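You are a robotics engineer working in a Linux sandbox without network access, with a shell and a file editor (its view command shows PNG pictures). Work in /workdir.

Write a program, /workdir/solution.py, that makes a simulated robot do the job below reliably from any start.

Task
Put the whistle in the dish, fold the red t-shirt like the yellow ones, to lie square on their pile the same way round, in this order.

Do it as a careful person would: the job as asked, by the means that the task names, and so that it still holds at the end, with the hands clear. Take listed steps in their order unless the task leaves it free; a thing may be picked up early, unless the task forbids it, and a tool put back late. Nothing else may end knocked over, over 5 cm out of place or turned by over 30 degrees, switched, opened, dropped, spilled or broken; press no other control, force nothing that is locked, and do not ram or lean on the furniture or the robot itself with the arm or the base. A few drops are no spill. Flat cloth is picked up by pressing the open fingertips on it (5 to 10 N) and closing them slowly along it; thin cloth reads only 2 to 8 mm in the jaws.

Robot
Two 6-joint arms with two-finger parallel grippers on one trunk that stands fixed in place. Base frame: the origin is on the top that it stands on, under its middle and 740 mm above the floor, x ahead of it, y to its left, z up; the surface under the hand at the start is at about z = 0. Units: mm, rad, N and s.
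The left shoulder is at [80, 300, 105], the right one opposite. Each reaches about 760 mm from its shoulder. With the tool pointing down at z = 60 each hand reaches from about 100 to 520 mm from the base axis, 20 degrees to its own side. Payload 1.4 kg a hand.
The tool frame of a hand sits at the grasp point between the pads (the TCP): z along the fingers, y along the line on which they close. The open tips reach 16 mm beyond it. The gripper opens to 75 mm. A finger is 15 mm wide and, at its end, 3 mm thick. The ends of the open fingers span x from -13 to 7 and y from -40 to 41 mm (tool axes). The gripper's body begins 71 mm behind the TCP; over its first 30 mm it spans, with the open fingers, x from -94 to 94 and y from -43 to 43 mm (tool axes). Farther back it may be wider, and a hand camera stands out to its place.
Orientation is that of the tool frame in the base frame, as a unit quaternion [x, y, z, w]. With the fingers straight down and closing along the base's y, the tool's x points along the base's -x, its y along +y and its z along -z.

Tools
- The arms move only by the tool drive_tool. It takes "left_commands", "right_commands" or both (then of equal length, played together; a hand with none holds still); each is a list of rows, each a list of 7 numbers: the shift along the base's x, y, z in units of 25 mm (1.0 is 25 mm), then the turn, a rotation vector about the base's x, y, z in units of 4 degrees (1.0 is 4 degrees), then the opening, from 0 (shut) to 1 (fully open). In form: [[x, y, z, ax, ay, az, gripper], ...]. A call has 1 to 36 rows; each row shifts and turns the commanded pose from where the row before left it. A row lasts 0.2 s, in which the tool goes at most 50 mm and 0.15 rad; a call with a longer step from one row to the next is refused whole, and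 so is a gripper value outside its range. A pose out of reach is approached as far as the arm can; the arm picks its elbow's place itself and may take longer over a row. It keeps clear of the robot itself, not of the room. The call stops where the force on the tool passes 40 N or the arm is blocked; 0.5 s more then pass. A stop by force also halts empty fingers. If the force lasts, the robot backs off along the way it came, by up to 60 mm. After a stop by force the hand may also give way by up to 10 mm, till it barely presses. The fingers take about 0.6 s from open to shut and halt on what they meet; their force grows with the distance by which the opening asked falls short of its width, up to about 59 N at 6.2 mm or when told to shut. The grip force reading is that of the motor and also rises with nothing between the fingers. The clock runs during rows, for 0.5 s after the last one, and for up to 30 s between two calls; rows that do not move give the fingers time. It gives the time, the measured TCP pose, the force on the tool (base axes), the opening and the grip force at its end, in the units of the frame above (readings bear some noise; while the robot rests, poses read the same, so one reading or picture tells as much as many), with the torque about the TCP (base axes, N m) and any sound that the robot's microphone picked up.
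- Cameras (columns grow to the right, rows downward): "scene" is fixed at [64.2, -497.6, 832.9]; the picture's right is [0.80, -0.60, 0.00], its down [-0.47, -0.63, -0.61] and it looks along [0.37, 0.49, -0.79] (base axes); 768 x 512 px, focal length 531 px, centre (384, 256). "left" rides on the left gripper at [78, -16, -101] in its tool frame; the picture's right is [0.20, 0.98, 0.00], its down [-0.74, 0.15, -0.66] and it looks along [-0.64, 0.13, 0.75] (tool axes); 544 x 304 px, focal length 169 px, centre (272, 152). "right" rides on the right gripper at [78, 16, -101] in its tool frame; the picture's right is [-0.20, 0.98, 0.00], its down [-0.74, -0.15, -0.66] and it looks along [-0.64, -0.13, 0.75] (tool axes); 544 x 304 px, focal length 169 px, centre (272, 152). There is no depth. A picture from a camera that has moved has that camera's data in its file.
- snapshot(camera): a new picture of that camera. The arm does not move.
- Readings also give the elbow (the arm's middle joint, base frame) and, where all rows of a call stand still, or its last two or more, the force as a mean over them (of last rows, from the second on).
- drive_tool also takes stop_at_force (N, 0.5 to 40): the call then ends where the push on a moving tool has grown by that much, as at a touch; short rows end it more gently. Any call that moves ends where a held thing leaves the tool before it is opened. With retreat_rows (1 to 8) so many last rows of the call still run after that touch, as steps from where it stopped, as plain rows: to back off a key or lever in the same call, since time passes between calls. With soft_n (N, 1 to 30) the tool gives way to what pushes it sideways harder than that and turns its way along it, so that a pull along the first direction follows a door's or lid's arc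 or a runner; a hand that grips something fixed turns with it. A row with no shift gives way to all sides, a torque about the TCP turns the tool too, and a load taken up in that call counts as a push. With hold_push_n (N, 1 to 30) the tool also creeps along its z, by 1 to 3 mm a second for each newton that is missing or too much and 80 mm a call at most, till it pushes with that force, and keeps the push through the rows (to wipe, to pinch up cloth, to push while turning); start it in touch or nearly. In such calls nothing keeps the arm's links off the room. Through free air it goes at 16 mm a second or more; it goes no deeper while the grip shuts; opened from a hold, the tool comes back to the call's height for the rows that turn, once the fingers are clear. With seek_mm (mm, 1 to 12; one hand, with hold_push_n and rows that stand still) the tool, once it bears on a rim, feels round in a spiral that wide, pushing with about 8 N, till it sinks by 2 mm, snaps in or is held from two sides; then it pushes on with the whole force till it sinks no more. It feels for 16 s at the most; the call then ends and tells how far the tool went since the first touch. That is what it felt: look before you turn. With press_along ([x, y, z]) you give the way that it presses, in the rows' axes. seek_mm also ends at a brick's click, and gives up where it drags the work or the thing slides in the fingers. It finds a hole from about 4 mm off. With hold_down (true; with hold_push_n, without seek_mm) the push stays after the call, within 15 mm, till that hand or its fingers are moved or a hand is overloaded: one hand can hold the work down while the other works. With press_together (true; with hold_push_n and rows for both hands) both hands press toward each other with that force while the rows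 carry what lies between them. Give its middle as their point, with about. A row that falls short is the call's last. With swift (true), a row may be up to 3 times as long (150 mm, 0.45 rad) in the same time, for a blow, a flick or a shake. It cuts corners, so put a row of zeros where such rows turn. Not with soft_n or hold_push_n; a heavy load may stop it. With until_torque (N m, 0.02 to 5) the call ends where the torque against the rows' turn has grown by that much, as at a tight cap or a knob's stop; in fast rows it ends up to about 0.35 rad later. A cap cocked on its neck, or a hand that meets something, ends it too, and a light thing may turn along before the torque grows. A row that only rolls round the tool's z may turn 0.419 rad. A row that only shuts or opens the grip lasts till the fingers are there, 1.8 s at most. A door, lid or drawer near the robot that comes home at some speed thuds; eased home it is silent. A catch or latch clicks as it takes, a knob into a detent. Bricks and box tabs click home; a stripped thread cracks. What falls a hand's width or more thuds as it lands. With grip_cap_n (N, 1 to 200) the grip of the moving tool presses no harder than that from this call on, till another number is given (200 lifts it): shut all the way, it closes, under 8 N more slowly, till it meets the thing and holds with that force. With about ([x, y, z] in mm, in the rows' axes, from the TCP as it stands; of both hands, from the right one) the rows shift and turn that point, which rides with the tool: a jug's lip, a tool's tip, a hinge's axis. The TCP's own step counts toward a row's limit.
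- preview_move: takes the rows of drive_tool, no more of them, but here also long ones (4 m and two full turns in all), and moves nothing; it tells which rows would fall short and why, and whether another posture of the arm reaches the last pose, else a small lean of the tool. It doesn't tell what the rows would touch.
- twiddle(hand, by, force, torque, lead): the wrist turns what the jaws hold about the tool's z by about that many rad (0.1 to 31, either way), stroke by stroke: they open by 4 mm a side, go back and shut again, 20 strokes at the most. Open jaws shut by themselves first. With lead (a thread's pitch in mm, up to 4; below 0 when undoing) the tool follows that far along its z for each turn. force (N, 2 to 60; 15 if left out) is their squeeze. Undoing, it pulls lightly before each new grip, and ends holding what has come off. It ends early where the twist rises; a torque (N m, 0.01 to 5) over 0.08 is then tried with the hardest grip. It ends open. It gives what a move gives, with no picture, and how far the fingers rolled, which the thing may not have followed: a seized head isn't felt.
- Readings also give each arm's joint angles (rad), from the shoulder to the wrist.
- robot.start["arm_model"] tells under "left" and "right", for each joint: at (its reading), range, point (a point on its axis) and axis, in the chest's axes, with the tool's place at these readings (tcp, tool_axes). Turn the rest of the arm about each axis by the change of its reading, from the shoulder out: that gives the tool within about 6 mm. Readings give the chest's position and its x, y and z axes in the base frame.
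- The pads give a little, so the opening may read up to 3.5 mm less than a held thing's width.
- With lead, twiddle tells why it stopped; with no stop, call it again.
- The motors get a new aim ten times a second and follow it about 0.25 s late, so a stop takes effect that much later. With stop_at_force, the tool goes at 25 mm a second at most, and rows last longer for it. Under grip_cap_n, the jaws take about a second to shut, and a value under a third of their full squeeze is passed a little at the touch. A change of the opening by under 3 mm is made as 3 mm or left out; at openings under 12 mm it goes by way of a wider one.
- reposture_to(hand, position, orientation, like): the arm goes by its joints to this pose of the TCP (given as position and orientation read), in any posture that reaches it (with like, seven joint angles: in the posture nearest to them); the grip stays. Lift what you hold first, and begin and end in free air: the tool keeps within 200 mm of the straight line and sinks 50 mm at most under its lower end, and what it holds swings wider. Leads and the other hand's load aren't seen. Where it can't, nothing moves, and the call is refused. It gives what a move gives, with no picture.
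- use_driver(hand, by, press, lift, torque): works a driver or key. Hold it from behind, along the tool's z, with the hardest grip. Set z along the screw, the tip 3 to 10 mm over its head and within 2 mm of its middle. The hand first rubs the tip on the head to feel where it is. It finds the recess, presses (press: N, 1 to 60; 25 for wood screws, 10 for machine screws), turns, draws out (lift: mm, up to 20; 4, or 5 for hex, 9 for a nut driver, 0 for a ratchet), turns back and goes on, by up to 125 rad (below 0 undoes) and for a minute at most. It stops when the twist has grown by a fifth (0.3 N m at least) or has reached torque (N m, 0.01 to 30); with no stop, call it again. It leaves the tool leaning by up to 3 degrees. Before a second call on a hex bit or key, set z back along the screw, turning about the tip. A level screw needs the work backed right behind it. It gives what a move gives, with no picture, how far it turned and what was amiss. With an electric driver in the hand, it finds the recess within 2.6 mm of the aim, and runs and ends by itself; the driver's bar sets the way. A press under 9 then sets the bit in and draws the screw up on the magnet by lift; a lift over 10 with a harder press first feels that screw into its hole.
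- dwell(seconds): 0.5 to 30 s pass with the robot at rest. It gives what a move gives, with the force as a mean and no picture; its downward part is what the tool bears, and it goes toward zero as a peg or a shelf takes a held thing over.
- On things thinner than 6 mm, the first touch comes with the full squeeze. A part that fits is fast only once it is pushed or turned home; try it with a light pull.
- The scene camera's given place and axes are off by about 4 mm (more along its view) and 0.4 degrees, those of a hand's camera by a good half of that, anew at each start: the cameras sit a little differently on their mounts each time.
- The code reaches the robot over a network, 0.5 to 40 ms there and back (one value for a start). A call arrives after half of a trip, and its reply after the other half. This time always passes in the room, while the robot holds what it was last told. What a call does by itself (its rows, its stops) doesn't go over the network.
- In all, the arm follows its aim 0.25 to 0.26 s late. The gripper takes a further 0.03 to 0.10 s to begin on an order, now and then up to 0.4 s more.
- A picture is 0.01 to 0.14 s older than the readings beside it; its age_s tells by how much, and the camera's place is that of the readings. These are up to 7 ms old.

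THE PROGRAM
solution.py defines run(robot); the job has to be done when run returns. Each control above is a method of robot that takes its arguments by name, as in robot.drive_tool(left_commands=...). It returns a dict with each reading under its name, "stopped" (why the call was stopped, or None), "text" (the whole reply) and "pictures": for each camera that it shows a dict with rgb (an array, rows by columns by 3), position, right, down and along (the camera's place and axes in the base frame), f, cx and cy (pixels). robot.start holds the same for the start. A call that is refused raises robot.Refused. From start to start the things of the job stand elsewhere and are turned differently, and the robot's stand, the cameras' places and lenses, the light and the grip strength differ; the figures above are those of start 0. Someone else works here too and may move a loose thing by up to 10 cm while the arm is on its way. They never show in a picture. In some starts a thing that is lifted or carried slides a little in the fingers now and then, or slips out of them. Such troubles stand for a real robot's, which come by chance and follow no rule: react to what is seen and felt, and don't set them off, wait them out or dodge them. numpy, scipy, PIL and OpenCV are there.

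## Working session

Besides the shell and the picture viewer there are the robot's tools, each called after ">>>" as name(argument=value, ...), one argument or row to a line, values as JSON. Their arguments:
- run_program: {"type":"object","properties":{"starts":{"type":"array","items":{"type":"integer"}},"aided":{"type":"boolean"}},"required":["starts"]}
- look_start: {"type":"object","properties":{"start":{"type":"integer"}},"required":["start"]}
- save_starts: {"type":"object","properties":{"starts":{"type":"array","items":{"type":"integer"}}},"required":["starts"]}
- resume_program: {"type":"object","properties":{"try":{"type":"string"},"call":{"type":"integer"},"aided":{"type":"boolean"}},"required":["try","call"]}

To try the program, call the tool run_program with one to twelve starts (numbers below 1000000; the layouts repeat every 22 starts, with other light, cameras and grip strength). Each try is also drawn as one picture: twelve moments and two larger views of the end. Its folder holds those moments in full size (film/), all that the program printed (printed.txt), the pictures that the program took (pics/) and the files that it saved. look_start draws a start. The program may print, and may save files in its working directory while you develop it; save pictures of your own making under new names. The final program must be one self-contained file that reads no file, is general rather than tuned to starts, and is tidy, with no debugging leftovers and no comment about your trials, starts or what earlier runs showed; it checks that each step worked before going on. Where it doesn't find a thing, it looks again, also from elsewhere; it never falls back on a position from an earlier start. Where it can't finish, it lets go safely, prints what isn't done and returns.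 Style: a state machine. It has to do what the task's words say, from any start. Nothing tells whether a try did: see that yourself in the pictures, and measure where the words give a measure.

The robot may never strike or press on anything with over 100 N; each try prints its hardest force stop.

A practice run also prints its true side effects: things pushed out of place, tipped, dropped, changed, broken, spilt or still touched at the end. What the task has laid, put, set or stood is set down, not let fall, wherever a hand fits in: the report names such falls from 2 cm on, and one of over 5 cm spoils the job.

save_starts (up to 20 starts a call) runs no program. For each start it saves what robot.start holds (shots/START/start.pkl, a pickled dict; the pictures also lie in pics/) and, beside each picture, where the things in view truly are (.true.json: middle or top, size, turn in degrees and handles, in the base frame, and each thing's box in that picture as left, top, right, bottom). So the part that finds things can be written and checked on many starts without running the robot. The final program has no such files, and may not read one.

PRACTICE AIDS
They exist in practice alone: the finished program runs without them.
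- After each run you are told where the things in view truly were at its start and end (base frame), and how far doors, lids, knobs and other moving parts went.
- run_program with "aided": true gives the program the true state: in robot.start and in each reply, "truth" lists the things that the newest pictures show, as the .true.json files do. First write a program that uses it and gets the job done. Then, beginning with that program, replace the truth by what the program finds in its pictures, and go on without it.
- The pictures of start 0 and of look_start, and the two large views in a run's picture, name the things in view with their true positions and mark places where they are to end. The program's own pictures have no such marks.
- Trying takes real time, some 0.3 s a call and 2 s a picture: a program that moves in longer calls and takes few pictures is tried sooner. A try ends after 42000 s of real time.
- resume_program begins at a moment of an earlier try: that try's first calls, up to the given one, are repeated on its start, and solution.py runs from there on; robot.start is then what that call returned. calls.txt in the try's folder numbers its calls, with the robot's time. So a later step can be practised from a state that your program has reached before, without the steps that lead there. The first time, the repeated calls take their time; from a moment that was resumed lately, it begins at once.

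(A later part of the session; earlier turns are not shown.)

View /workdir/runs/063_start302/film.png

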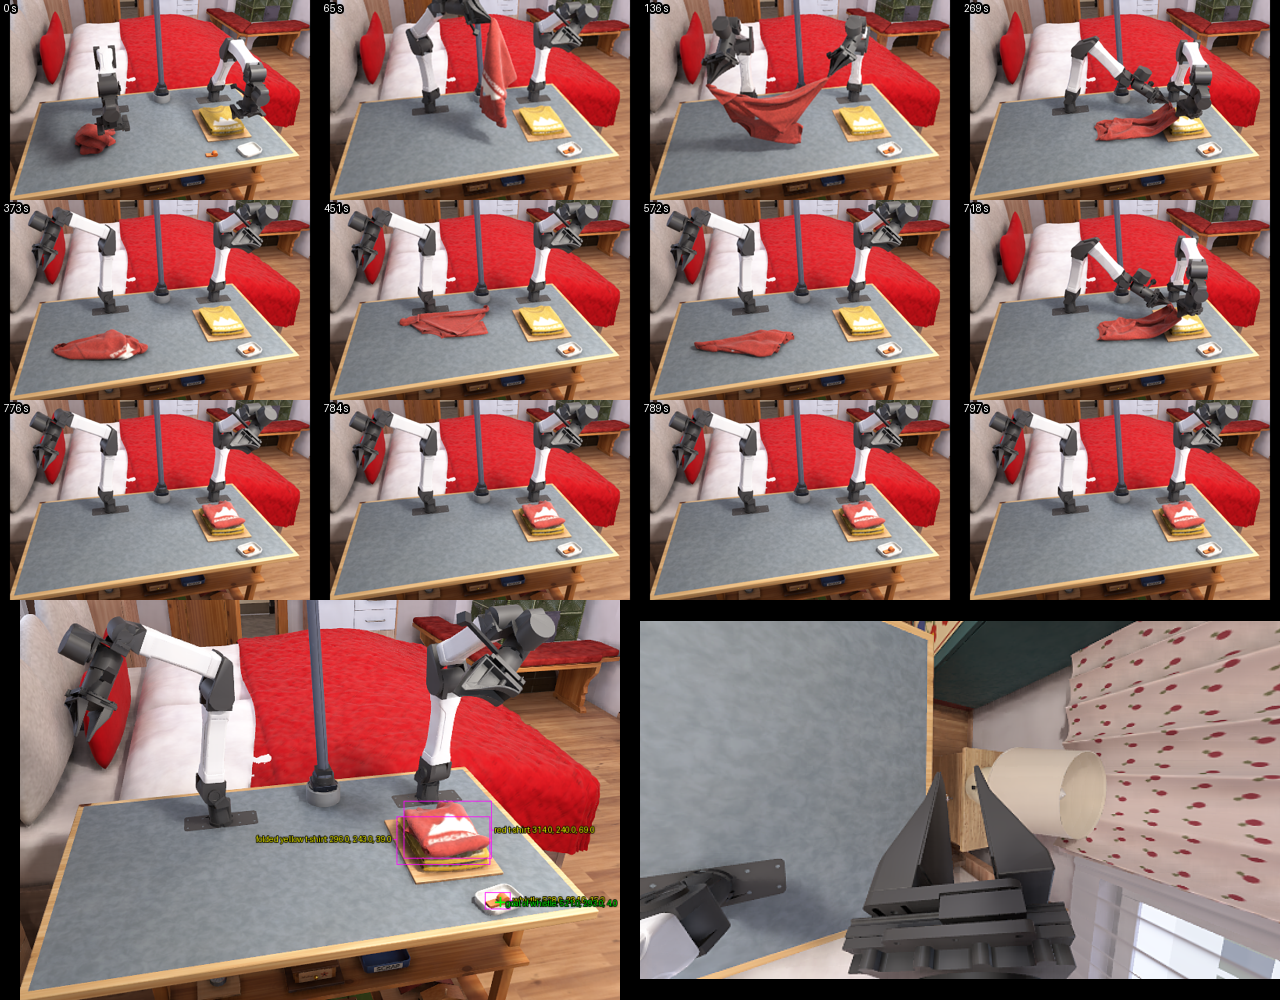

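```bash
cd /workdir; sed -n 315,455p src/job.py; ls runs/063_start302/film; ls runs/063_start302/pics/*.png | tail -130 | xargs -n1 basename | tr '\n' ' '
```

```text
        fit, cloth = self.fit, self.cloth
        shape = fit.shape if fit.score > (0.25 if last == "sleeves" else 0.42) and last else None
        twice = self.history[-2:] == [last] * 2
        if shape is SIDEWAYS and cloth.face_up and fit.score > 0.8 - 0.02 * self.history[-10:].count("diagonal"):
            hem, shoulder = self.hem_corner(), Spot.pinch(fit.place(vec(FOLD_MM, -378, 0)), bearing(fit.rotation[:, 0]), 0.3)
            yield Lay("first side", pair(hem, shoulder), (hem.point - shoulder.point) @ fit.rotation[:, 1] + 2, 340, 132)
        turn_it = fit.score > 0.66 and "diagonal" in self.history[-2:] if cloth.face_up else fit.score > 0.77 or not twice
        if shape is SIDEWAYS and turn_it:
            for place in ((82, -412), (110, -397)):
                yield Lay("side", pair(self.corner((150, 0), (1, 1)), self.edge(place)), 385, 350)
        if shape is SIDEWAYS:
            yield Lay("diagonal", pair(self.corner((-125, 0), (-1, 1)), self.corner((248, -310), (1, -0.2))), 480, 295)
        if shape is HEM_LEFT:
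            for place in ((268, -295), (255, -325), (240, -355)):
                yield Lay("side", pair(self.corner((0, 0), (-0.3, 1)), self.edge(place)), 390, 345)
        if shape is BY_SLEEVES:
            yield Lay("diagonal", pair(self.corner((335, 150), (1, 1)), self.corner((0, -238), (-0.2, -1))), 480, 295)
        if last == "ends" or (shape is HEM_RIGHT and last != "sleeves"):
            tips = cloth.extreme(unit((-0.4, 1, 0))), cloth.extreme(unit((1, -0.3 if shape is HEM_RIGHT else 0.25, 0)))
            if norm(tips[0] - tips[1]) > 300:
                yield Lay("sleeves", pair(*map(self.spot, tips)), 480, 355)
        if last == "drag":
            tips = cloth.ends()
            if norm(tips[0] - tips[1]) > (410 if twice else 450):
                yield Lay("ends", pair(*map(self.spot, tips)), 480, 330)

    def lay_tops(self, lay, length, x):
        """Where the hands hold the shirt so that it hangs free and straight."""
        y = min(self.left_limit() - 30, self.fold_limit() - 16 if lay.flap else np.inf)
        return pair(vec(x, y, lay.drop + 52 + 0.44 * lay.flap), vec(x, y - length, lay.drop + 52))

    def lay_line(self, lay, length):
        """Where the hands begin to draw the hanging shirt in, and where they come down.
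        The first fold is laid as far ahead as can be, which leaves both hands room for the next ones."""
        tops = self.lay_tops(lay, length, self.front + 44)
        far = min(self.plan.within_reach(h, p)[0] for h, p in tops.items())
        near = 60 + np.sqrt(max(120 ** 2 - (tops["right"][1] + 300) ** 2, (88 if lay.flap else 68) ** 2))
        if lay.flap:
            near = max(near, min(far - lay.drop - 80, 200))
        ends = pair(vec(near - 0.25 * lay.flap, tops["left"][1], 14 + 0.3 * lay.flap), vec(near, tops["right"][1], 14))
        return self.lay_tops(lay, length, min(far, near + lay.drop + 84)), ends

    def plan_grasps(self, spots, *later):
        self.plan.errors.update({h: self.eyes.error(h, s.point) for h, s in spots.items()})
        return self.plan.grasps({h: s._replace(point=self.reading(h, s.point)) for h, s in spots.items()}, *later)

    def plan_lift(self, lay):
        span = lay.spots["left"].point - lay.spots["right"].point
        swing = wrap(np.pi / 2 - bearing(span))
        slack = max(lay.length - norm(span), 0) / 2
        tops = {h: self.lay_tops(lay, lay.length, 422)[h] + vec(0, sign * slack, 15) for h, sign in pair(-1, 1).items()}
        grasps, cost = self.plan_grasps(lay.spots, tops, swing)
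        stops = self.plan.track({h: g.pose for h, g in grasps.items()}, [
            self.stop({h: at_height(lay.spots[h].point * (1 - s) + tops[h] * s, 14 + (tops[h][2] - 14) * rise) for h in HANDS},
                      {h: grasps[h].azimuth + swing * s for h in HANDS})
            for s, rise in ((0.02, 0.1), (0.15, 0.35), (0.35, 0.6), (0.55, 0.8), (0.8, 0.95), (1, 1))])
        return grasps, stops, {h: grasps[h].azimuth + swing for h in HANDS}, cost + self.plan.risk(stops)

    def can_lay(self, lay):
        if any(spot.point[0] > self.front - 20 or self.pile.holds(spot.point, 50) for spot in lay.spots.values()):
            return False
        try:
            cost = self.plan_lift(lay)[-1]
        except Stuck:
            cost = np.inf
        log("option", lay.name, [s.point.round()[:2] for s in lay.spots.values()], round(cost, 2))
        return cost < 3.5

    def miss(self, picture, grasp, tip):
        """How far the shirt's edge lies from where it was thought to, in a picture from over the place for the fingertips."""
        view, distance = View([picture], self.cloth.level), norm(TABLE.points - tip)
        near = view.seen & (distance < 130) & (np.abs(self.cloth.depth) > 22)
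        wrong = near & (view.red != self.cloth.mask) & ~TABLE.grown(self.cloth.print, 15)
        if wrong.sum() > 0.25 * near.sum() > 50 and not self.failures:
            raise Stuck("the shirt has moved")
        at_edge = norm(grasp.follow) > 5
        misses = at_edge * MISSES * ((1, 0, 0) if picture.trust == 1 else 0.35) @ turn(-grasp.bearing * UP)
        return self.cloth.shift_in(view, TABLE.points[distance < 55], 0, misses)

    def grasp(self, grasps, height=60, known=()):
        """Hover, correct the aim by what the hands' cameras show, or by the misses known, and take the shirt.
        Returns by how much each spot was missed."""
        aimed, misses = {h: self.eyes.error(h, at_height(g.pose.position, 0)) for h, g in grasps.items()}, dict(known)
        for hand, picture in self.hover_and_look({h: g.pose for h, g in grasps.items()}, height, known).items():
            misses[hand] = self.miss(picture, grasps[hand], grasps[hand].pose.tip + aimed[hand])
        for hand, grasp in grasps.items():
            error, twist = self.eyes.misreading(hand, self.arms.pose(hand).position)
            log("  aim", hand, (aimed[hand] - error).round(), np.degrees(twist).round(), "miss", misses[hand].round())
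            grasps[hand] = self.plan.corrected(hand, grasp, (aimed[hand] - error) * vec(1, 1, 0) + misses[hand], -twist)
        self.arms.take(grasps)
        return misses

    def lift(self, stops, pace):
        if self.plan.risk([{**self.arms.aim, **stop} for stop in stops]) > 3.5:
            raise Stuck("the arms have no room")
        self.arms.play(self.arms.path(stops[0], pace=(30, 0.14), by_joints=True), slack=80)
        self.arms.settle(stops[0])
        self.arms.check_hold(stops[0])
        self.arms.move(*stops[1:], pace=pace, by_joints=True)
        self.arms.check_hold(stops[0])

    def span(self):
        left, right = (self.arms.pose(h).tip for h in HANDS)
        return norm(left + self.eyes.error("left", left) - right - self.eyes.error("right", right))

    def stretch(self, length):
        """Part the hands until the cloth is taut or this long. Returns how far apart they can be."""
        arms = self.arms
        while (before := self.span()) < length - 8:
            step = min((length - before) / 2, 13)
            arms.move({h: arms.aim[h]._replace(position=arms.aim[h].position + sign * step * Y)
                       for h, sign in pair(1, -1).items()})
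            pull = (arms.read("right", "force") - arms.read("left", "force"))[1] / 2
            if pull > 8 or self.span() - before < 2 or (pull > 2.4 and self.span() - before < 1.5 * step):
                return self.span() - 8
        return min(self.span(), length)

    def lay(self):
        """Hang the shirt from two points and draw it toward the robot while it comes down."""
        arms, lay = self.arms, self.choice
        grasps, stops, azimuths, _ = self.plan_lift(lay)
        self.grasp(grasps)
        self.lift(stops, (70, 0.25))
        length = lay.length if lay.flap else self.stretch(lay.length)
        tops, ends = self.lay_line(lay, length)
        log("lay", length, ends, tops)
        bends = pair(0.8 if lay.flap else 1, 1)
        stops = [self.stop({h: p + (tops[h] - p) * vec(s ** bends[h], s, s) for h, p in ends.items()}, azimuths)
                 for s in (1, 0.75, 0.5, 0.25, 0)]
        if lay.flap:
            stops += [self.stop({**ends, "left": ends["left"] + lay.flap * vec(ahead, 0, up)}, azimuths,
                                {"left": 0.8 * ahead * Y})
                      for ahead, up in ((0.4, 0.12), (0.8, -0.05), (1, -0.3))]
        stops = self.plan.track(arms.aim, stops)
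        rows = arms.path(stops[0], pace=(48, 0.2), by_joints=True)
        rows += rows[-1:] * 4
        arms.play(rows + arms.through(stops[1:], rows[-1], pace=(55, 0.22), by_joints=True))
        arms.check_hold(HANDS)
        arms.release(HANDS, brushes={"left": X} if lay.flap else {})
        return self.did(lay.name)

00_0s.png
01_65s.png
02_136s.png
03_269s.png
04_373s.png
05_451s.png
06_572s.png
07_718s.png
08_776s.png
09_784s.png
10_789s.png
11_797s.png
277_left.png 278_right.png 280_left.png 281_right.png 294_scene.png 295_left.png 296_right.png 298_scene.png 299_left.png 300_right.png 302_scene.png 303_left.png 304_right.png 306_right.png 315_scene.png 316_left.png 317_right.png 319_left.png 320_right.png 332_scene.png 333_left.png 334_right.png 336_left.png 337_right.png 339_left.png 341_left.png 353_scene.png 354_left.png 355_right.png 357_right.png 365_scene.png 366_left.png 367_right.png 369_left.png 370_right.png 381_scene.png 382_left.png 383_right.png 385_left.png 386_right.png 397_scene.png 398_left.png 399_right.png 401_right.png 409_scene.png 410_left.png 411_right.png 413_left.png 414_right.png 426_scene.png 427_left.png 428_right.png 430_left.png 431_right.png 442_scene.png 443_left.png 444_right.png 446_left.png 447_right.png 456_scene.png 457_left.png 458_right.png 460_left.png 461_right.png 469_scene.png 470_left.png 471_right.png 473_left.png 474_right.png 476_left.png 477_right.png 486_scene.png 487_left.png 488_right.png 490_left.png 491_right.png 493_right.png 495_right.png 497_left.png 498_right.png 500_right.png 502_right.png 507_scene.png 513_scene.png 514_left.png 515_right.png 517_right.png 519_left.png 521_left.png 523_left.png 524_right.png 526_right.png 528_right.png 531_left.png 544_left.png 546_left.png 547_scene.png 549_scene.png 550_left.png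 551_right.png 553_scene.png 554_left.png 555_right.png 557_scene.png 558_left.png 559_right.png 561_scene.png 562_left.png 563_right.png 565_scene.png 566_left.png 567_right.png 569_scene.png 570_left.png 571_right.png 573_scene.png 574_left.png 575_right.png 577_scene.png 578_left.png 579_right.png 581_scene.png 582_left.png 583_right.png 585_scene.png 586_left.png 587_right.png 589_scene.png 590_left.png 591_right.png 
```

```bash
cd /workdir; cat src/base.py src/plan.py
```

```text
import contextlib
import time
from collections import namedtuple

import cv2
import numpy as np
from scipy import ndimage, optimize
from scipy.spatial.transform import Rotation

HANDS = ("left", "right")
X, Y, UP = np.eye(3)
OPEN_MM, TIP_MM = 75.0, 16.0


def vec(*values):
    return np.array(values, float)


def at_height(point, z):
    return vec(point[0], point[1], z)


def norm(v):
    return np.linalg.norm(v, axis=-1)


def unit(v):
    return np.asarray(v, float) / max(norm(v), 1e-9)


def heading(angle):
    return np.stack([np.cos(angle), np.sin(angle), np.zeros_like(angle, float)], axis=-1)


def bearing(v):
    return np.arctan2(v[..., 1], v[..., 0])


def wrap(angle, period=2 * np.pi):
    return (angle + period / 2) % period - period / 2


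def other(hand):
    return "left" if hand == "right" else "right"


def turn(rotvec):
    return Rotation.from_rotvec(rotvec).as_matrix()


def turn_between(r0, r1):
    return Rotation.from_matrix(r1 @ r0.T).as_rotvec()


def tool_frame(azimuth, lean=0.0):
    """Fingers down, leaning toward the azimuth and closing across it."""
    angles = np.stack(np.broadcast_arrays(azimuth, np.pi - lean), axis=-1)
    return Rotation.from_euler("ZY", angles).as_matrix()


def gap(centres, radii, other_centres, other_radii):
    """Least distance between two sets of balls; leading axes are kept."""
    distances = norm(centres[..., :, None, :] - other_centres[..., None, :, :])
    return (distances - radii[:, None] - other_radii).min(axis=(-1, -2))


class Kinematics:
    """One arm: yaw, three parallel pitch joints, wrist swing and tool roll. Takes stacks of poses."""

    UPPER, FORE, WRIST, BEND = 264.0, 252.2, 74.0, 0.2402
    SHOULDER = (20.0, 105.0)
    TOOL = vec(44.0, 0.0, 166.3)
    # Balls that stand for the arm: on its base (height), on its links (link, along it, outward) and on the hand (tool frame).
    BASE_BALLS = {30: 45, 65: 45}
    LINK_BALLS = {(0, 0, 0): 50, (0, 53, 0): 45, (0, 106, 0): 42, (0, 158, 0): 42, (0, 211, 0): 44, (0, 264, 0): 52,
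                  (1, 35, 45): 54, (1, 88, 41): 39, (1, 140, 26): 37, (1, 200, 12): 45, (1, 253, 0): 46,
                  (2, 52, 63): 34, (2, 80, 69): 33, (2, 71, 0): 40}
    HAND_BALLS = {(-44, 0, -128): 33, (-54, 5, -92): 38, (-76, 22, -70): 23, (-76, -22, -70): 23, (-18, 22, -70): 23,
                  (-18, -22, -70): 23, (84, 18, -107): 20, (45, 11, -115): 14, (12, 6, -122): 14,
                  (-25, 0, -38): 28, (-3, 0, 0): 15}
    RADII = vec(*BASE_BALLS.values(), *LINK_BALLS.values(), *HAND_BALLS.values())

    def __init__(self, hand, model):
        self.sign = -1.0 if hand == "left" else 1.0
        self.base = at_height(model["point"][0], 0.0)
        limits = np.delete(np.array(model["range"]), 2, axis=0)
        limits[0] = np.sort(self.sign * limits[0])
        limits[2, 0] = self.BEND + 0.4
        limits[4] -= np.pi / 2
        self.low, self.high = limits.T

    def from_readings(self, angles):
        q = np.delete(np.array(angles, float), 2)
        q[4] -= np.pi / 2
        q[[0, 4, 5]] *= self.sign
        return q

    def links(self, q):
        """Shoulder, elbow, wrist, swing joint and TCP, and the tool's axes."""
        yaw, lift, elbow, wrist, swing, roll = np.moveaxis(q, -1, 0)
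        out = heading(yaw)
        points = [self.base + self.SHOULDER[0] * out + self.SHOULDER[1] * UP]
        pitches = (lift, lift + elbow - self.BEND, lift + elbow + wrist)
        for length, pitch in zip((self.UPPER, self.FORE, self.WRIST), pitches):
            points.append(points[-1] + length * (np.sin(pitch)[..., None] * out + np.cos(pitch)[..., None] * UP))
        axes = (turn(yaw[..., None] * UP)
                @ Rotation.from_euler("YXZ", np.stack([pitches[2], swing, roll], axis=-1)).as_matrix())
        return points + [points[-1] + axes @ self.TOOL], axes

    def forward(self, q):
        points, axes = self.links(q)
        return points[-1], axes

    def inverse(self, position, axes):
        """Joint angles for a pose, and their least margin to the limits (< 0: out of reach)."""
        swing = position - axes @ self.TOOL - self.base
        yaw = bearing(swing)
        out = np.einsum("...i,...ij->...j", heading(yaw), axes)
        side = np.einsum("...i,...ij->...j", heading(yaw + np.pi / 2), axes)
        pitch = wrap(np.arctan2(out[..., 2], axes[..., 2, 2]) - 0.75 * np.pi) + 0.75 * np.pi
        r = norm(swing[..., :2]) - self.SHOULDER[0] - self.WRIST * np.sin(pitch)
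        z = swing[..., 2] - self.SHOULDER[1] - self.WRIST * np.cos(pitch)
        cosine = (r * r + z * z - self.UPPER ** 2 - self.FORE ** 2) / (2 * self.UPPER * self.FORE)
        elbow = np.arccos(np.clip(cosine, -1, 1))
        lift = np.arctan2(r, z) - np.arctan2(self.FORE * np.sin(elbow), self.UPPER + self.FORE * np.cos(elbow))
        q = np.stack([yaw, lift, elbow + self.BEND, pitch - lift - elbow - self.BEND,
                      -np.arcsin(np.clip(side[..., 2], -1, 1)), np.arctan2(side[..., 0], side[..., 1])], axis=-1)
        margin = np.minimum(q - self.low, self.high - q).min(axis=-1) - np.maximum(cosine - 1, 0)
        return q, np.minimum(margin, norm(swing[..., :2]) / 300)

    def azimuth(self, position):
        return bearing(position - self.base)

    def balls(self, q):
        """Centres of balls of RADII that stand for the arm, from its base to the fingertips."""
        points, axes = self.links(q)
        ways = [(b - a) / norm(b - a)[..., None] for a, b in zip(points, points[1:4])]
        backs = [np.cross(way, heading(q[..., 0] + np.pi / 2)) for way in ways]
        return np.stack([0 * points[0] + self.base + z * UP for z in self.BASE_BALLS]
                        + [points[k] + along * ways[k] + out * backs[k] for k, along, out in self.LINK_BALLS]
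                        + [points[-1] + axes @ vec(x, self.sign * y, z) for x, y, z in self.HAND_BALLS], axis=-2)


class Stuck(Exception):
    """A step could not be planned or did not work."""


class Pose(namedtuple("Pose", "position axes grip")):
    @classmethod
    def from_tip(cls, tip, axes, grip):
        return cls(tip - TIP_MM * axes[..., 2], axes, grip)

    @property
    def tip(self):
        return self.position + TIP_MM * self.axes[..., 2]


Shortlist = namedtuple("Shortlist", "index costs joints balls")
Grasp = namedtuple("Grasp", "pose follow azimuth bearing")


def flip_roll(run_bearing, direction):
    """How far a hand has to roll to follow an edge that it has taken when that is turned over in this direction."""
    return 2 * wrap(bearing(direction) - run_bearing)


class Block(namedtuple("Block", "centre yaw half top")):
    """An upright box on the table; half holds half of its length, which runs along yaw, and of its width."""

    def local(self, points):
        return (points - self.centre) @ turn(self.yaw * UP)

    def holds(self, points, margin=0.0):
        return (np.abs(self.local(points)[..., :2]) < self.half + margin).all(axis=-1)

    def corners(self):
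        signs = np.array([(1, 1, 0), (-1, 1, 0), (-1, -1, 0), (1, -1, 0)])
        return self.centre + signs * vec(*self.half, 0) @ turn(-self.yaw * UP)


class Spot(namedtuple("Spot", "point bearing play run tilts lean", defaults=(0 * X,))):
    """Where to take cloth. One fingertip runs along the table to the point, in the direction of the
    bearing (give or take play), while the other one stands on the cloth. The tool takes one of the tilts,
    the first if it can, so that the running finger stays down however thick the cloth is. Across the run,
    the fingers should point along lean, by as many radians as it is long."""

    @classmethod
    def pinch(cls, point, bearing=0.0, play=np.pi):
        return cls(point, bearing, play, 17.0, (0.0,))

    @classmethod
    def edge(cls, point, bearing, play=0.5, tilt=0.0):
        return cls(point, bearing, play, 39.0, (tilt, tilt / 2, 0.0) if tilt else (0.0,))


class Planner:
    """Picks tool orientations that are in reach and keep the arms clear of the room and of each other."""

    RADII = Kinematics.RADII
    TILTS = np.concatenate([np.zeros((1, 3))] + [
        np.radians(size) * heading(np.linspace(0, 2 * np.pi, min(3 + size // 2, 24), endpoint=False))
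        for size in range(7, 100, 7)])
    TURNS = (turn(TILTS)[:, None] @ turn(np.outer((0, -0.4, 0.4), UP))).reshape(-1, 3, 3)
    TURN_COSTS = (norm(TILTS)[:, None] ** 2 + vec(0, 0.12, 0.12)).ravel()
    NUDGES = 0.06 * (np.indices((3,) * 6).reshape(6, -1).T - 1)
    LEAST_RADIUS = ((120, 200, 280, 480), (92, 117, 141, 200))
    TRUNK = [Block(vec(0, 0, 0), 0.0, vec(25, 25), 900.0), Block(vec(0, 0, 0), 0.0, vec(45, 45), 130.0)]

    def __init__(self, model):
        self.kin = {h: Kinematics(h, model[h]) for h in HANDS}
        self.body = self.TRUNK + [Block(kin.base, 0.0, vec(38, 102), 68.0) for kin in self.kin.values()]
        self.blocks = []
        self.errors = dict.fromkeys(HANDS, 0)

    def balls(self, hand, joints):
        return self.kin[hand].balls(joints) + self.errors[hand]

    def clearance(self, balls):
        """Least distance of an arm, fingers aside, from the table, the blocks and its own base."""
        centres, radii = balls[..., 6:-2, :], self.RADII[6:-2]
        distances = [centres[..., 2]]
        for block in self.body + self.blocks:
            distances.append(norm(np.maximum(np.abs(block.local(centres)) - vec(*block.half, block.top), 0)))
        return np.minimum((np.min(distances, axis=0) - radii).min(axis=-1),
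                          gap(balls[..., 13:, :], self.RADII[13:], balls[..., :6, :], self.RADII[:6]))

    def crowding(self, balls, other_balls, room=50):
        """A cost for the two arms coming close."""
        distance = gap(balls[..., 2:, :], self.RADII[2:], other_balls[..., 2:, :], self.RADII[2:])
        return np.maximum(room - distance, 0) / 16

    def risk(self, rows):
        """The worst cost for closeness along rows of poses of both hands; over 3 means a touch."""
        balls = [self.balls(h, kin.inverse(*(np.array([row[h][k] for row in rows]) for k in (0, 1)))[0])
                 for h, kin in self.kin.items()]
        return max(self.crowding(*balls).max(), *((12 - self.clearance(b).min()) / 8 for b in balls), 0)

    def parting(self, joints):
        """Small steps of both arms' joints that lead up and apart, until there is plenty of room."""
        for _ in range(8):
            if not self.crowding(*(self.balls(h, q) for h, q in joints.items()), 120):
                return
            for hand, kin in self.kin.items():
                tried = np.clip(joints[hand] + self.NUDGES, kin.low + 0.03, kin.high - 0.03)
                balls = self.balls(hand, tried)
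                costs = (self.crowding(balls, self.balls(other(hand), joints[other(hand)]), 150) + norm(self.NUDGES)
                         + np.maximum(25 - self.clearance(balls), 0) / 5 + np.maximum(120 - balls[:, -1, 2], 0) / 20)
                joints[hand] = tried[costs.argmin()]
            yield dict(joints)

    def shortlist(self, hand, positions, axes, costs, count=180):
        """The cheapest of the candidate poses that suit one arm alone."""
        kin = self.kin[hand]
        joints, margin = kin.inverse(positions, axes)
        index = np.flatnonzero(margin > 0.05)
        if len(index) == 0:
            raise Stuck("a place is out of reach")
        index = index[np.argsort(costs[index])][:3 * count]
        balls = self.balls(hand, joints[index])
        costs = costs[index] + np.maximum(18 - self.clearance(balls), 0) / 10
        order = np.argsort(costs)[:count]
        return Shortlist(index[order], costs[order], joints[index[order]], balls[order])

    def pair(self, lists):
        """The cheapest entry of each hand's shortlist such that the arms stay apart, and the cost."""
        if len(lists) == 1:
            return {h: found.index[0] for h, found in lists.items()}, min(f.costs[0] for f in lists.values())
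        left, right = lists["left"], lists["right"]
        best = (np.inf, 0, 0)
        for i, cost in enumerate(left.costs):
            if cost + right.costs[0] >= best[0]:
                break
            costs = cost + right.costs + self.crowding(right.balls, left.balls[i])
            best = min(best, (costs.min(), i, costs.argmin()))
        return {"left": left.index[best[1]], "right": right.index[best[2]]}, best[0]

    def grasps(self, spots, goals, swing=0.0, over=None):
        """How each hand takes its spot, and the cost. On the hands' way to their goals the cloth is to
        swing round the vertical by so much and, if over gives a direction, to be turned over."""
        lists, found = {}, {}
        for hand, spot in spots.items():
            kin = self.kin[hand]
            tilt, lean, off, flip = (a.ravel() for a in np.meshgrid(
                spot.tilts, np.radians(np.linspace(-30, 45, 11)), np.linspace(-1, 1, 7) * min(spot.play, 1.35),
                (-np.pi / 2, np.pi / 2)))
            own = kin.azimuth(spot.point)
            ahead, azimuth = heading(spot.bearing + off), own + wrap(spot.bearing + off + flip - own)
            last = azimuth + swing + (0 if over is None else flip_roll(spot.bearing + off, over))
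            axes = turn(np.cross(ahead, UP) * tilt[:, None]) @ tool_frame(azimuth, lean)
            grip = max(0.45, (spot.run + 2) / OPEN_MM)
            to_lead = axes[:, :, 1] * np.sign(flip)[:, None] * (grip * OPEN_MM / 2 + 1)
            positions = spot.point + 4 * UP - spot.run * ahead - TIP_MM * axes[:, :, 2] - to_lead
            joints, margin = kin.inverse(positions, axes)
            costs = (1.8 * (spot.tilts[0] - tilt) + 2 * (lean - heading(azimuth) @ spot.lean) ** 2
                     + 0.2 * np.abs(off) / spot.play + 0.05 * (azimuth - own) ** 2
                     + np.clip(np.abs(last - kin.azimuth(goals[hand])) - 1.7, 0, 1.5)
                     + 2.0 * (over is not None) * (np.abs(azimuth - own) > 2.05)
                     + np.maximum(12 - self.clearance(self.balls(hand, joints)), 0) / 10
                     + 9.0 * (margin < 0.05) + (kin.inverse(positions + 45 * UP, axes)[1] < 0.03))
            follow = (spot.run * ahead + to_lead) * vec(1, 1, 0)
            lists[hand] = self.shortlist(hand, positions + follow, axes, costs)
            found[hand] = (positions, axes, grip, follow, azimuth, spot.bearing + off)
        picks, cost = self.pair(lists)
        result = {}
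        for hand, k in picks.items():
            positions, axes, grip, *rest = found[hand]
            result[hand] = Grasp(Pose(positions[k], axes[k], grip), *(values[k] for values in rest))
        return result, cost

    def corrected(self, hand, grasp, shift, twist):
        """A grasp shifted, and turned by as much of a rotation vector as the arm can reach."""
        position = grasp.pose.position + shift
        for share in (1, 0.7, 0.4, 0):
            axes = turn(share * twist) @ grasp.pose.axes
            if all(self.kin[hand].inverse(position + step, axes)[1] > 0 for step in (20 * UP, grasp.follow)):
                break
        return grasp._replace(pose=Pose(position, axes, grasp.pose.grip))

    def astride(self, hand, point, yaw, now, like=None):
        """Tool axes that close across the yaw at a point, the same way round as now if that will do:
        as upright as can be, or leaning like the given ones."""
        flip, lean, tilt = (a.ravel() for a in np.meshgrid((0, np.pi), np.radians(np.arange(-40, 41, 4)),
                                                           np.radians(np.arange(-28, 29, 4))))
        axes = turn(heading(yaw) * tilt[:, None]) @ tool_frame(yaw + flip, lean)
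        costs = norm((axes[:, 2] - (-UP if like is None else like[2])) * vec(1, 3, 0))
        costs += 2.0 * (self.kin[hand].inverse(point + 40 * UP, axes)[1] < 0.05) + 0.15 * (axes[:, :, 1] @ now[:, 1] < 0)
        return axes[self.shortlist(hand, point, axes, costs).index[0]]

    def within_reach(self, hand, tip, room=0):
        """A place for the fingertips, shifted along x as far as the arm needs."""
        x, y, z = tip - self.kin[hand].base
        near, far = (np.interp(z, *self.LEAST_RADIUS) + room) ** 2 - y * y, 710 ** 2 - y * y - (z - 105) ** 2
        return tip + X * (np.clip(x, np.sqrt(max(near, 0)), np.sqrt(max(far, 100 ** 2))) - x)

    def easy(self, hand, position, azimuth, tip=0):
        """Fingers down and tipped by a rotation vector, leaning outward the more the higher they are."""
        own = self.kin[hand].azimuth(position)
        lean = np.interp(position[2], (140, 470), (0, 1.25)) * heading(own - np.pi / 2)
        room = norm((position - self.kin[hand].base)[:2]) - np.interp(position[2], *self.LEAST_RADIUS)
        roll = np.interp(room, (0, 30), (0.95, 1.9))
        return turn(lean + tip) @ tool_frame(own + np.clip(azimuth - own, -roll, roll))

    def track(self, start, stops, hinges=None):
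        """Poses with the fingertips at the stops and near their axes, with small steps of the joints between.
        For each stop, hinges may give a direction in the tool and the one in the room that it should keep to."""
        def turned(pose, turns):
            return Pose.from_tip(pose.tip, turns @ pose.axes, pose.grip)

        def costs(hand, k):
            if hinges is None:
                return self.TURN_COSTS
            own, wanted = hinges[k][hand]
            return 0.4 * self.TURN_COSTS + 4 * norm(self.TURNS @ stops[k][hand].axes @ own - wanted) ** 2

        chosen, tracks = {}, {}
        lists = {h: [self.shortlist(h, *turned(stop[h], self.TURNS)[:2], costs(h, k)) for k, stop in enumerate(stops)]
                 for h in start}
        for hand in list(start) * len(start):
            joints, totals, links = self.kin[hand].inverse(*start[hand][:2])[0][None], np.zeros(1), []
            balls, others = [self.balls(hand, joints)] + [found.balls for found in lists[hand]], tracks.get(other(hand))
            for k, found in enumerate(lists[hand]):
                strides = ((found.joints[:, None] - joints) ** 2).sum(axis=-1)
                steps = totals + 1.5 * strides + 4 * np.minimum(strides, 1) ** 2
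                links.append(steps.argmin(axis=1))
                totals, joints = steps.min(axis=1) + found.costs, found.joints
                if others:
                    totals += np.maximum(self.crowding(found.balls, others[k + 1]),
                                         self.crowding((found.balls + balls[k][links[k]]) / 2, (others[k + 1] + others[k]) / 2))
            picks = [totals.argmin()]
            for link in links[::-1]:
                picks.insert(0, link[picks[0]])
            chosen[hand], tracks[hand] = picks[1:], [b[pick] for b, pick in zip(balls, picks)]
        return [{h: turned(stop[h], self.TURNS[lists[h][k].index[chosen[h][k]]]) for h in start}
                for k, stop in enumerate(stops)]
```

```bash
cd /workdir; cat dev/mock.py dev/lib.py; cat runs/063_start302/pics/549_scene.json; cat runs/063_start302/pics/550_left.json
```

```text
"""Kinematics-only stand-in for the robot with a flat picture world, to catch errors before a slow run."""
import pickle, json, sys, numpy as np, importlib.util, os, cv2, glob, time
from scipy.spatial.transform import Rotation
sys.path[:0]=['/workdir/src','/workdir/dev']
from base import Kinematics, vec, gap
from armmodel import ARM_MODEL
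from util import load_pic
KIN={h:Kinematics(h,ARM_MODEL[h]) for h in ('left','right')}
CAM={'left':(vec(78,-16,-100.3),vec(.203,.979,0),vec(-.643,.133,.754)),'right':(vec(77.7,14.8,-100.5),vec(-.203,.979,0),vec(-.643,-.133,.754))}
def H(c,z): 
    K=np.array([[c['f'],0,c['cx']-.5],[0,c['f'],c['cy']-.5],[0,0,1]]); R=np.array([c['right'],c['down'],c['along']])
    return K@R@np.array([[1,0,0],[0,1,0],[0,0,z]]-np.outer(c['position'],[0,0,1]))
rng=np.random.default_rng(0); g=cv2.GaussianBlur(rng.normal(0,1,(700,400)),(0,0),2.5); TEX=np.uint8(np.dstack([125+g/g.std()*5]*3)); FRONT=float(os.environ.get('FRONT',570))
TEX[:,int((FRONT+100)/2):]=(170,120,80); TM=np.array([[2,0,-100],[0,2,-850],[0,0,1.]])
RED,WHITE,YEL=(170,55,45),(215,205,195),(190,150,40)
def rect(x,y,a,b,yaw=0): 
    c,s=np.cos(yaw),np.sin(yaw); return np.array([(a,b),(-a,b),(-a,-b),(a,-b)])/2@np.array([[c,s],[-s,c]])+(x,y)
def render(c,things,size):
    im=cv2.warpPerspective(TEX,H(c,0)@TM,size,borderValue=(150,100,70))
    for poly,z,col in things:
        uv=H(c,z)@np.c_[poly,np.ones(len(poly))].T
        if uv[2].min()>5: cv2.fillPoly(im,[np.int32((uv[:2]/uv[2]).T*16)],col,cv2.LINE_AA,4)
        else:
            m=np.zeros((700,400),np.uint8); cv2.fillPoly(m,[np.int32((poly-(-100,-850))/2)],255); m=cv2.warpPerspective(m,H(c,z)@TM,size); im[m>127]=col
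    return im
PX,PY=eval(os.environ.get('PILE','285,209'))
class Refused(Exception): pass
class Mock:
    Refused=Refused
    def __init__(s,m):
        s.start=pickle.load(open(f'/workdir/shots/4/start.pkl','rb')); s.start['truth']=None; s.start['time']=10.*int(os.environ.get('STEP',0))
        s.r={k:v for k,v in s.start.items()}; s.pre={}; s.k=int(os.environ.get('STEP',0)); s.held=False; s.cam=load_pic('/workdir/shots/0/pics/000_scene.png')
        y=min(PY-88-45,60)-30; yf=min(y,PY-94-98); xs=np.interp(yf,(-45,30),(0,50))
        S=lambda sh,x,y:(sh.corners[:,:2]+(x,y),5,RED); pr=lambda x,y,z=5:(rect(x,y,70,70),z,WHITE)
        heap=[(rect(390,-380,170,170,.5),5,RED)]
        s.seq=[heap,heap,[(rect(330,y-400,120,330,.1),5,RED)],[(np.array([(330,y),(270,y-200),(330,y-470),(390,y-200)])-(0,110),5,RED)],[S(m.HEM_RIGHT,130,y-470)],[S(m.BY_SLEEVES,130,y-225),pr(220,y-225)],
               [S(m.HEM_LEFT,130,y+15)],[S(m.SIDEWAYS,245,y+20)],[S(m.SIDEWAYS,245,y+20),pr(245,y-250)],[(np.maximum(m.SIDEWAYS.corners[:,:2],(-92,-999))+(245+xs,yf+24),5,RED)],
               [(rect(225+xs,yf+16-213,164,425,-.05),5,RED)],[(rect(255+xs*.7,min(PY-94-82,20)-104,178,222,-.06),5,RED)],[(rect(PX,PY,222,185),58,RED),pr(PX+40,PY,58)]]
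    def drive_tool(s,left_commands=None,right_commands=None,swift=False,**kw):
        r=dict(s.r); QS={h:[KIN[h].from_readings(r[h+'_joint angles'])] for h in KIN}; s.n=getattr(s,'n',0)+1
        if left_commands and right_commands: assert len(left_commands)==len(right_commands)
        for h,rows in (('left',left_commands),('right',right_commands)):
            if not rows: continue
            assert 1<=len(rows)<=36
            p=np.array(r[h+'_position'],float); R=Rotation.from_quat(r[h+'_orientation'])
            p[2]-=s.pre.pop(h,0)
            if kw.get('hold_push_n'): s.pre[h]=12 if kw['hold_push_n']>4 else 6
            for row in rows:
                d=np.array(row[:3])*25; rv=np.radians(np.array(row[3:6])*4); f=3 if swift else 1
                assert np.linalg.norm(d)<=50*f and np.linalg.norm(rv)<=.15*f and 0<=row[6]<=1,(d,rv)
                p=p+d; R=Rotation.from_rotvec(rv)*R
                q,mg=KIN[h].inverse(p,R.as_matrix())
                QS[h].append(q)
                if mg<0 and (q[2]<.45 or np.delete(np.minimum(q-KIN[h].low,KIN[h].high-q),2).min()<0): print('MOCK unreachable',h,p.round(),q.round(2))
            q=q.copy(); q[[0,4,5]]*=KIN[h].sign; q[4]+=np.pi/2; r[h+'_joint angles']=list(np.insert(q,2,0))
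            r[h+'_position']=list(map(float,p.round(1))); r[h+'_orientation']=list(map(float,R.as_quat())); r[h+'_gripper_width']=max(17 if s.k==0 else 6,75*row[6]); r[h+'_grip_force']=15 if row[6]==0 else 0
        BL={h:KIN[h].balls(np.array(QS[h])) for h in KIN}; RR=Kinematics.RADII; G=gap(BL['left'],RR,BL['right'],RR)
        C=min((np.linalg.norm(np.maximum(np.abs(b[:,3:-2]-(PX,PY,0))-(114,94,50),0),axis=-1)-RR[3:-2]).min() for b in BL.values())
        S=min(gap(b[:,13:],RR[13:],b[:,:6],RR[:6]).min() for b in BL.values())
        if G.min()<22 or C<10 or S<12: print(f'MOCK step {s.k} call {s.n}: arms {G.min():.0f} (row {G.argmin()}/{len(G)-1}) pile {C:.0f} self {S:.0f}')
        held=r['left_grip_force']+r['right_grip_force']>5
        if s.held and not held: s.k=min(s.k+1,len(s.seq)-1)
        s.held=held
        r['time']=round(r['time']+.5+.2*len(rows or left_commands),1); r['pictures']={}
        r['stopped']=None; r['text']=''; s.r=r
        return s.r
    def snapshot(s,camera):
        s.n=getattr(s,'n',0)+1
        things=[(rect(PX,PY,270,220),8,(200,150,100))]+[(rect(PX,PY,216,178),z,YEL) for z in (14,30,46)]+[(rect(PX+50,PY,60,90),46,WHITE),(rect(506,265,100,70),16,(210,210,210)),
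                (rect(506,265,51,19) if s.k else rect(488,130,51,19,1),11,(230,110,40))]+s.seq[12 if s.k==11 and s.held and s.r['left_position'][1]>PY else s.k]
        if camera=='scene': c=dict(s.cam); c['rgb']=render(c,things,(768,512))
        else:
            p=np.array(s.r[camera+'_position']); R=Rotation.from_quat(s.r[camera+'_orientation']).as_matrix(); o,r,a=CAM[camera]
            c=dict(position=p+R@o,right=R@r,down=R@np.cross(a,r),along=R@a,f=169,cx=272,cy=152); c['rgb']=render(c,things,(544,304))
        return {'stopped':None,'pictures':{camera:c}}
    def dwell(s,seconds): return s.r
    def preview_move(s,**k): return {'text':'ok'}
if __name__=='__main__':
    spec=importlib.util.spec_from_file_location('sol','/workdir/solution.py'); m=importlib.util.module_from_spec(spec); spec.loader.exec_module(m)
    os.makedirs('/tmp/mock',exist_ok=True); os.chdir('/tmp/mock')
    m.MOST_STATES=int(os.environ.get("STATES",33 if not os.environ.get("STEP") else 9)); m.run(Mock(m))
import sys; sys.path.insert(0,'/workdir/dev')
from util import *
log=print
for _f in ('src/base.py','src/plan.py','src/motion.py','src/vision.py','src/things.py','src/shirt.py','dev/armmodel.py'):
    if os.path.exists('/workdir/'+_f): exec(open('/workdir/'+_f).read())
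KIN={h:Kinematics(h,ARM_MODEL[h]) for h in HANDS}
def disp(im): return np.ascontiguousarray(im[::-1,::-1])
{"position": [1357.7, -288.0, 831.6], "right": [0.201, 0.9796, 0.0], "down": [0.5042, -0.1034, -0.8574], "along": [-0.8399, 0.1723, -0.5146], "f": 703.4, "cx": 384.0, "cy": 256.0, "age_s": 0.064}{"position": [310.9, 219.6, 564.1], "right": [-0.7947, -0.3385, -0.5038], "down": [-0.2157, 0.9334, -0.2869], "along": [0.5674, -0.1194, -0.8148], "f": 169.1, "cx": 272.0, "cy": 152.0, "age_s": 0.042}
```

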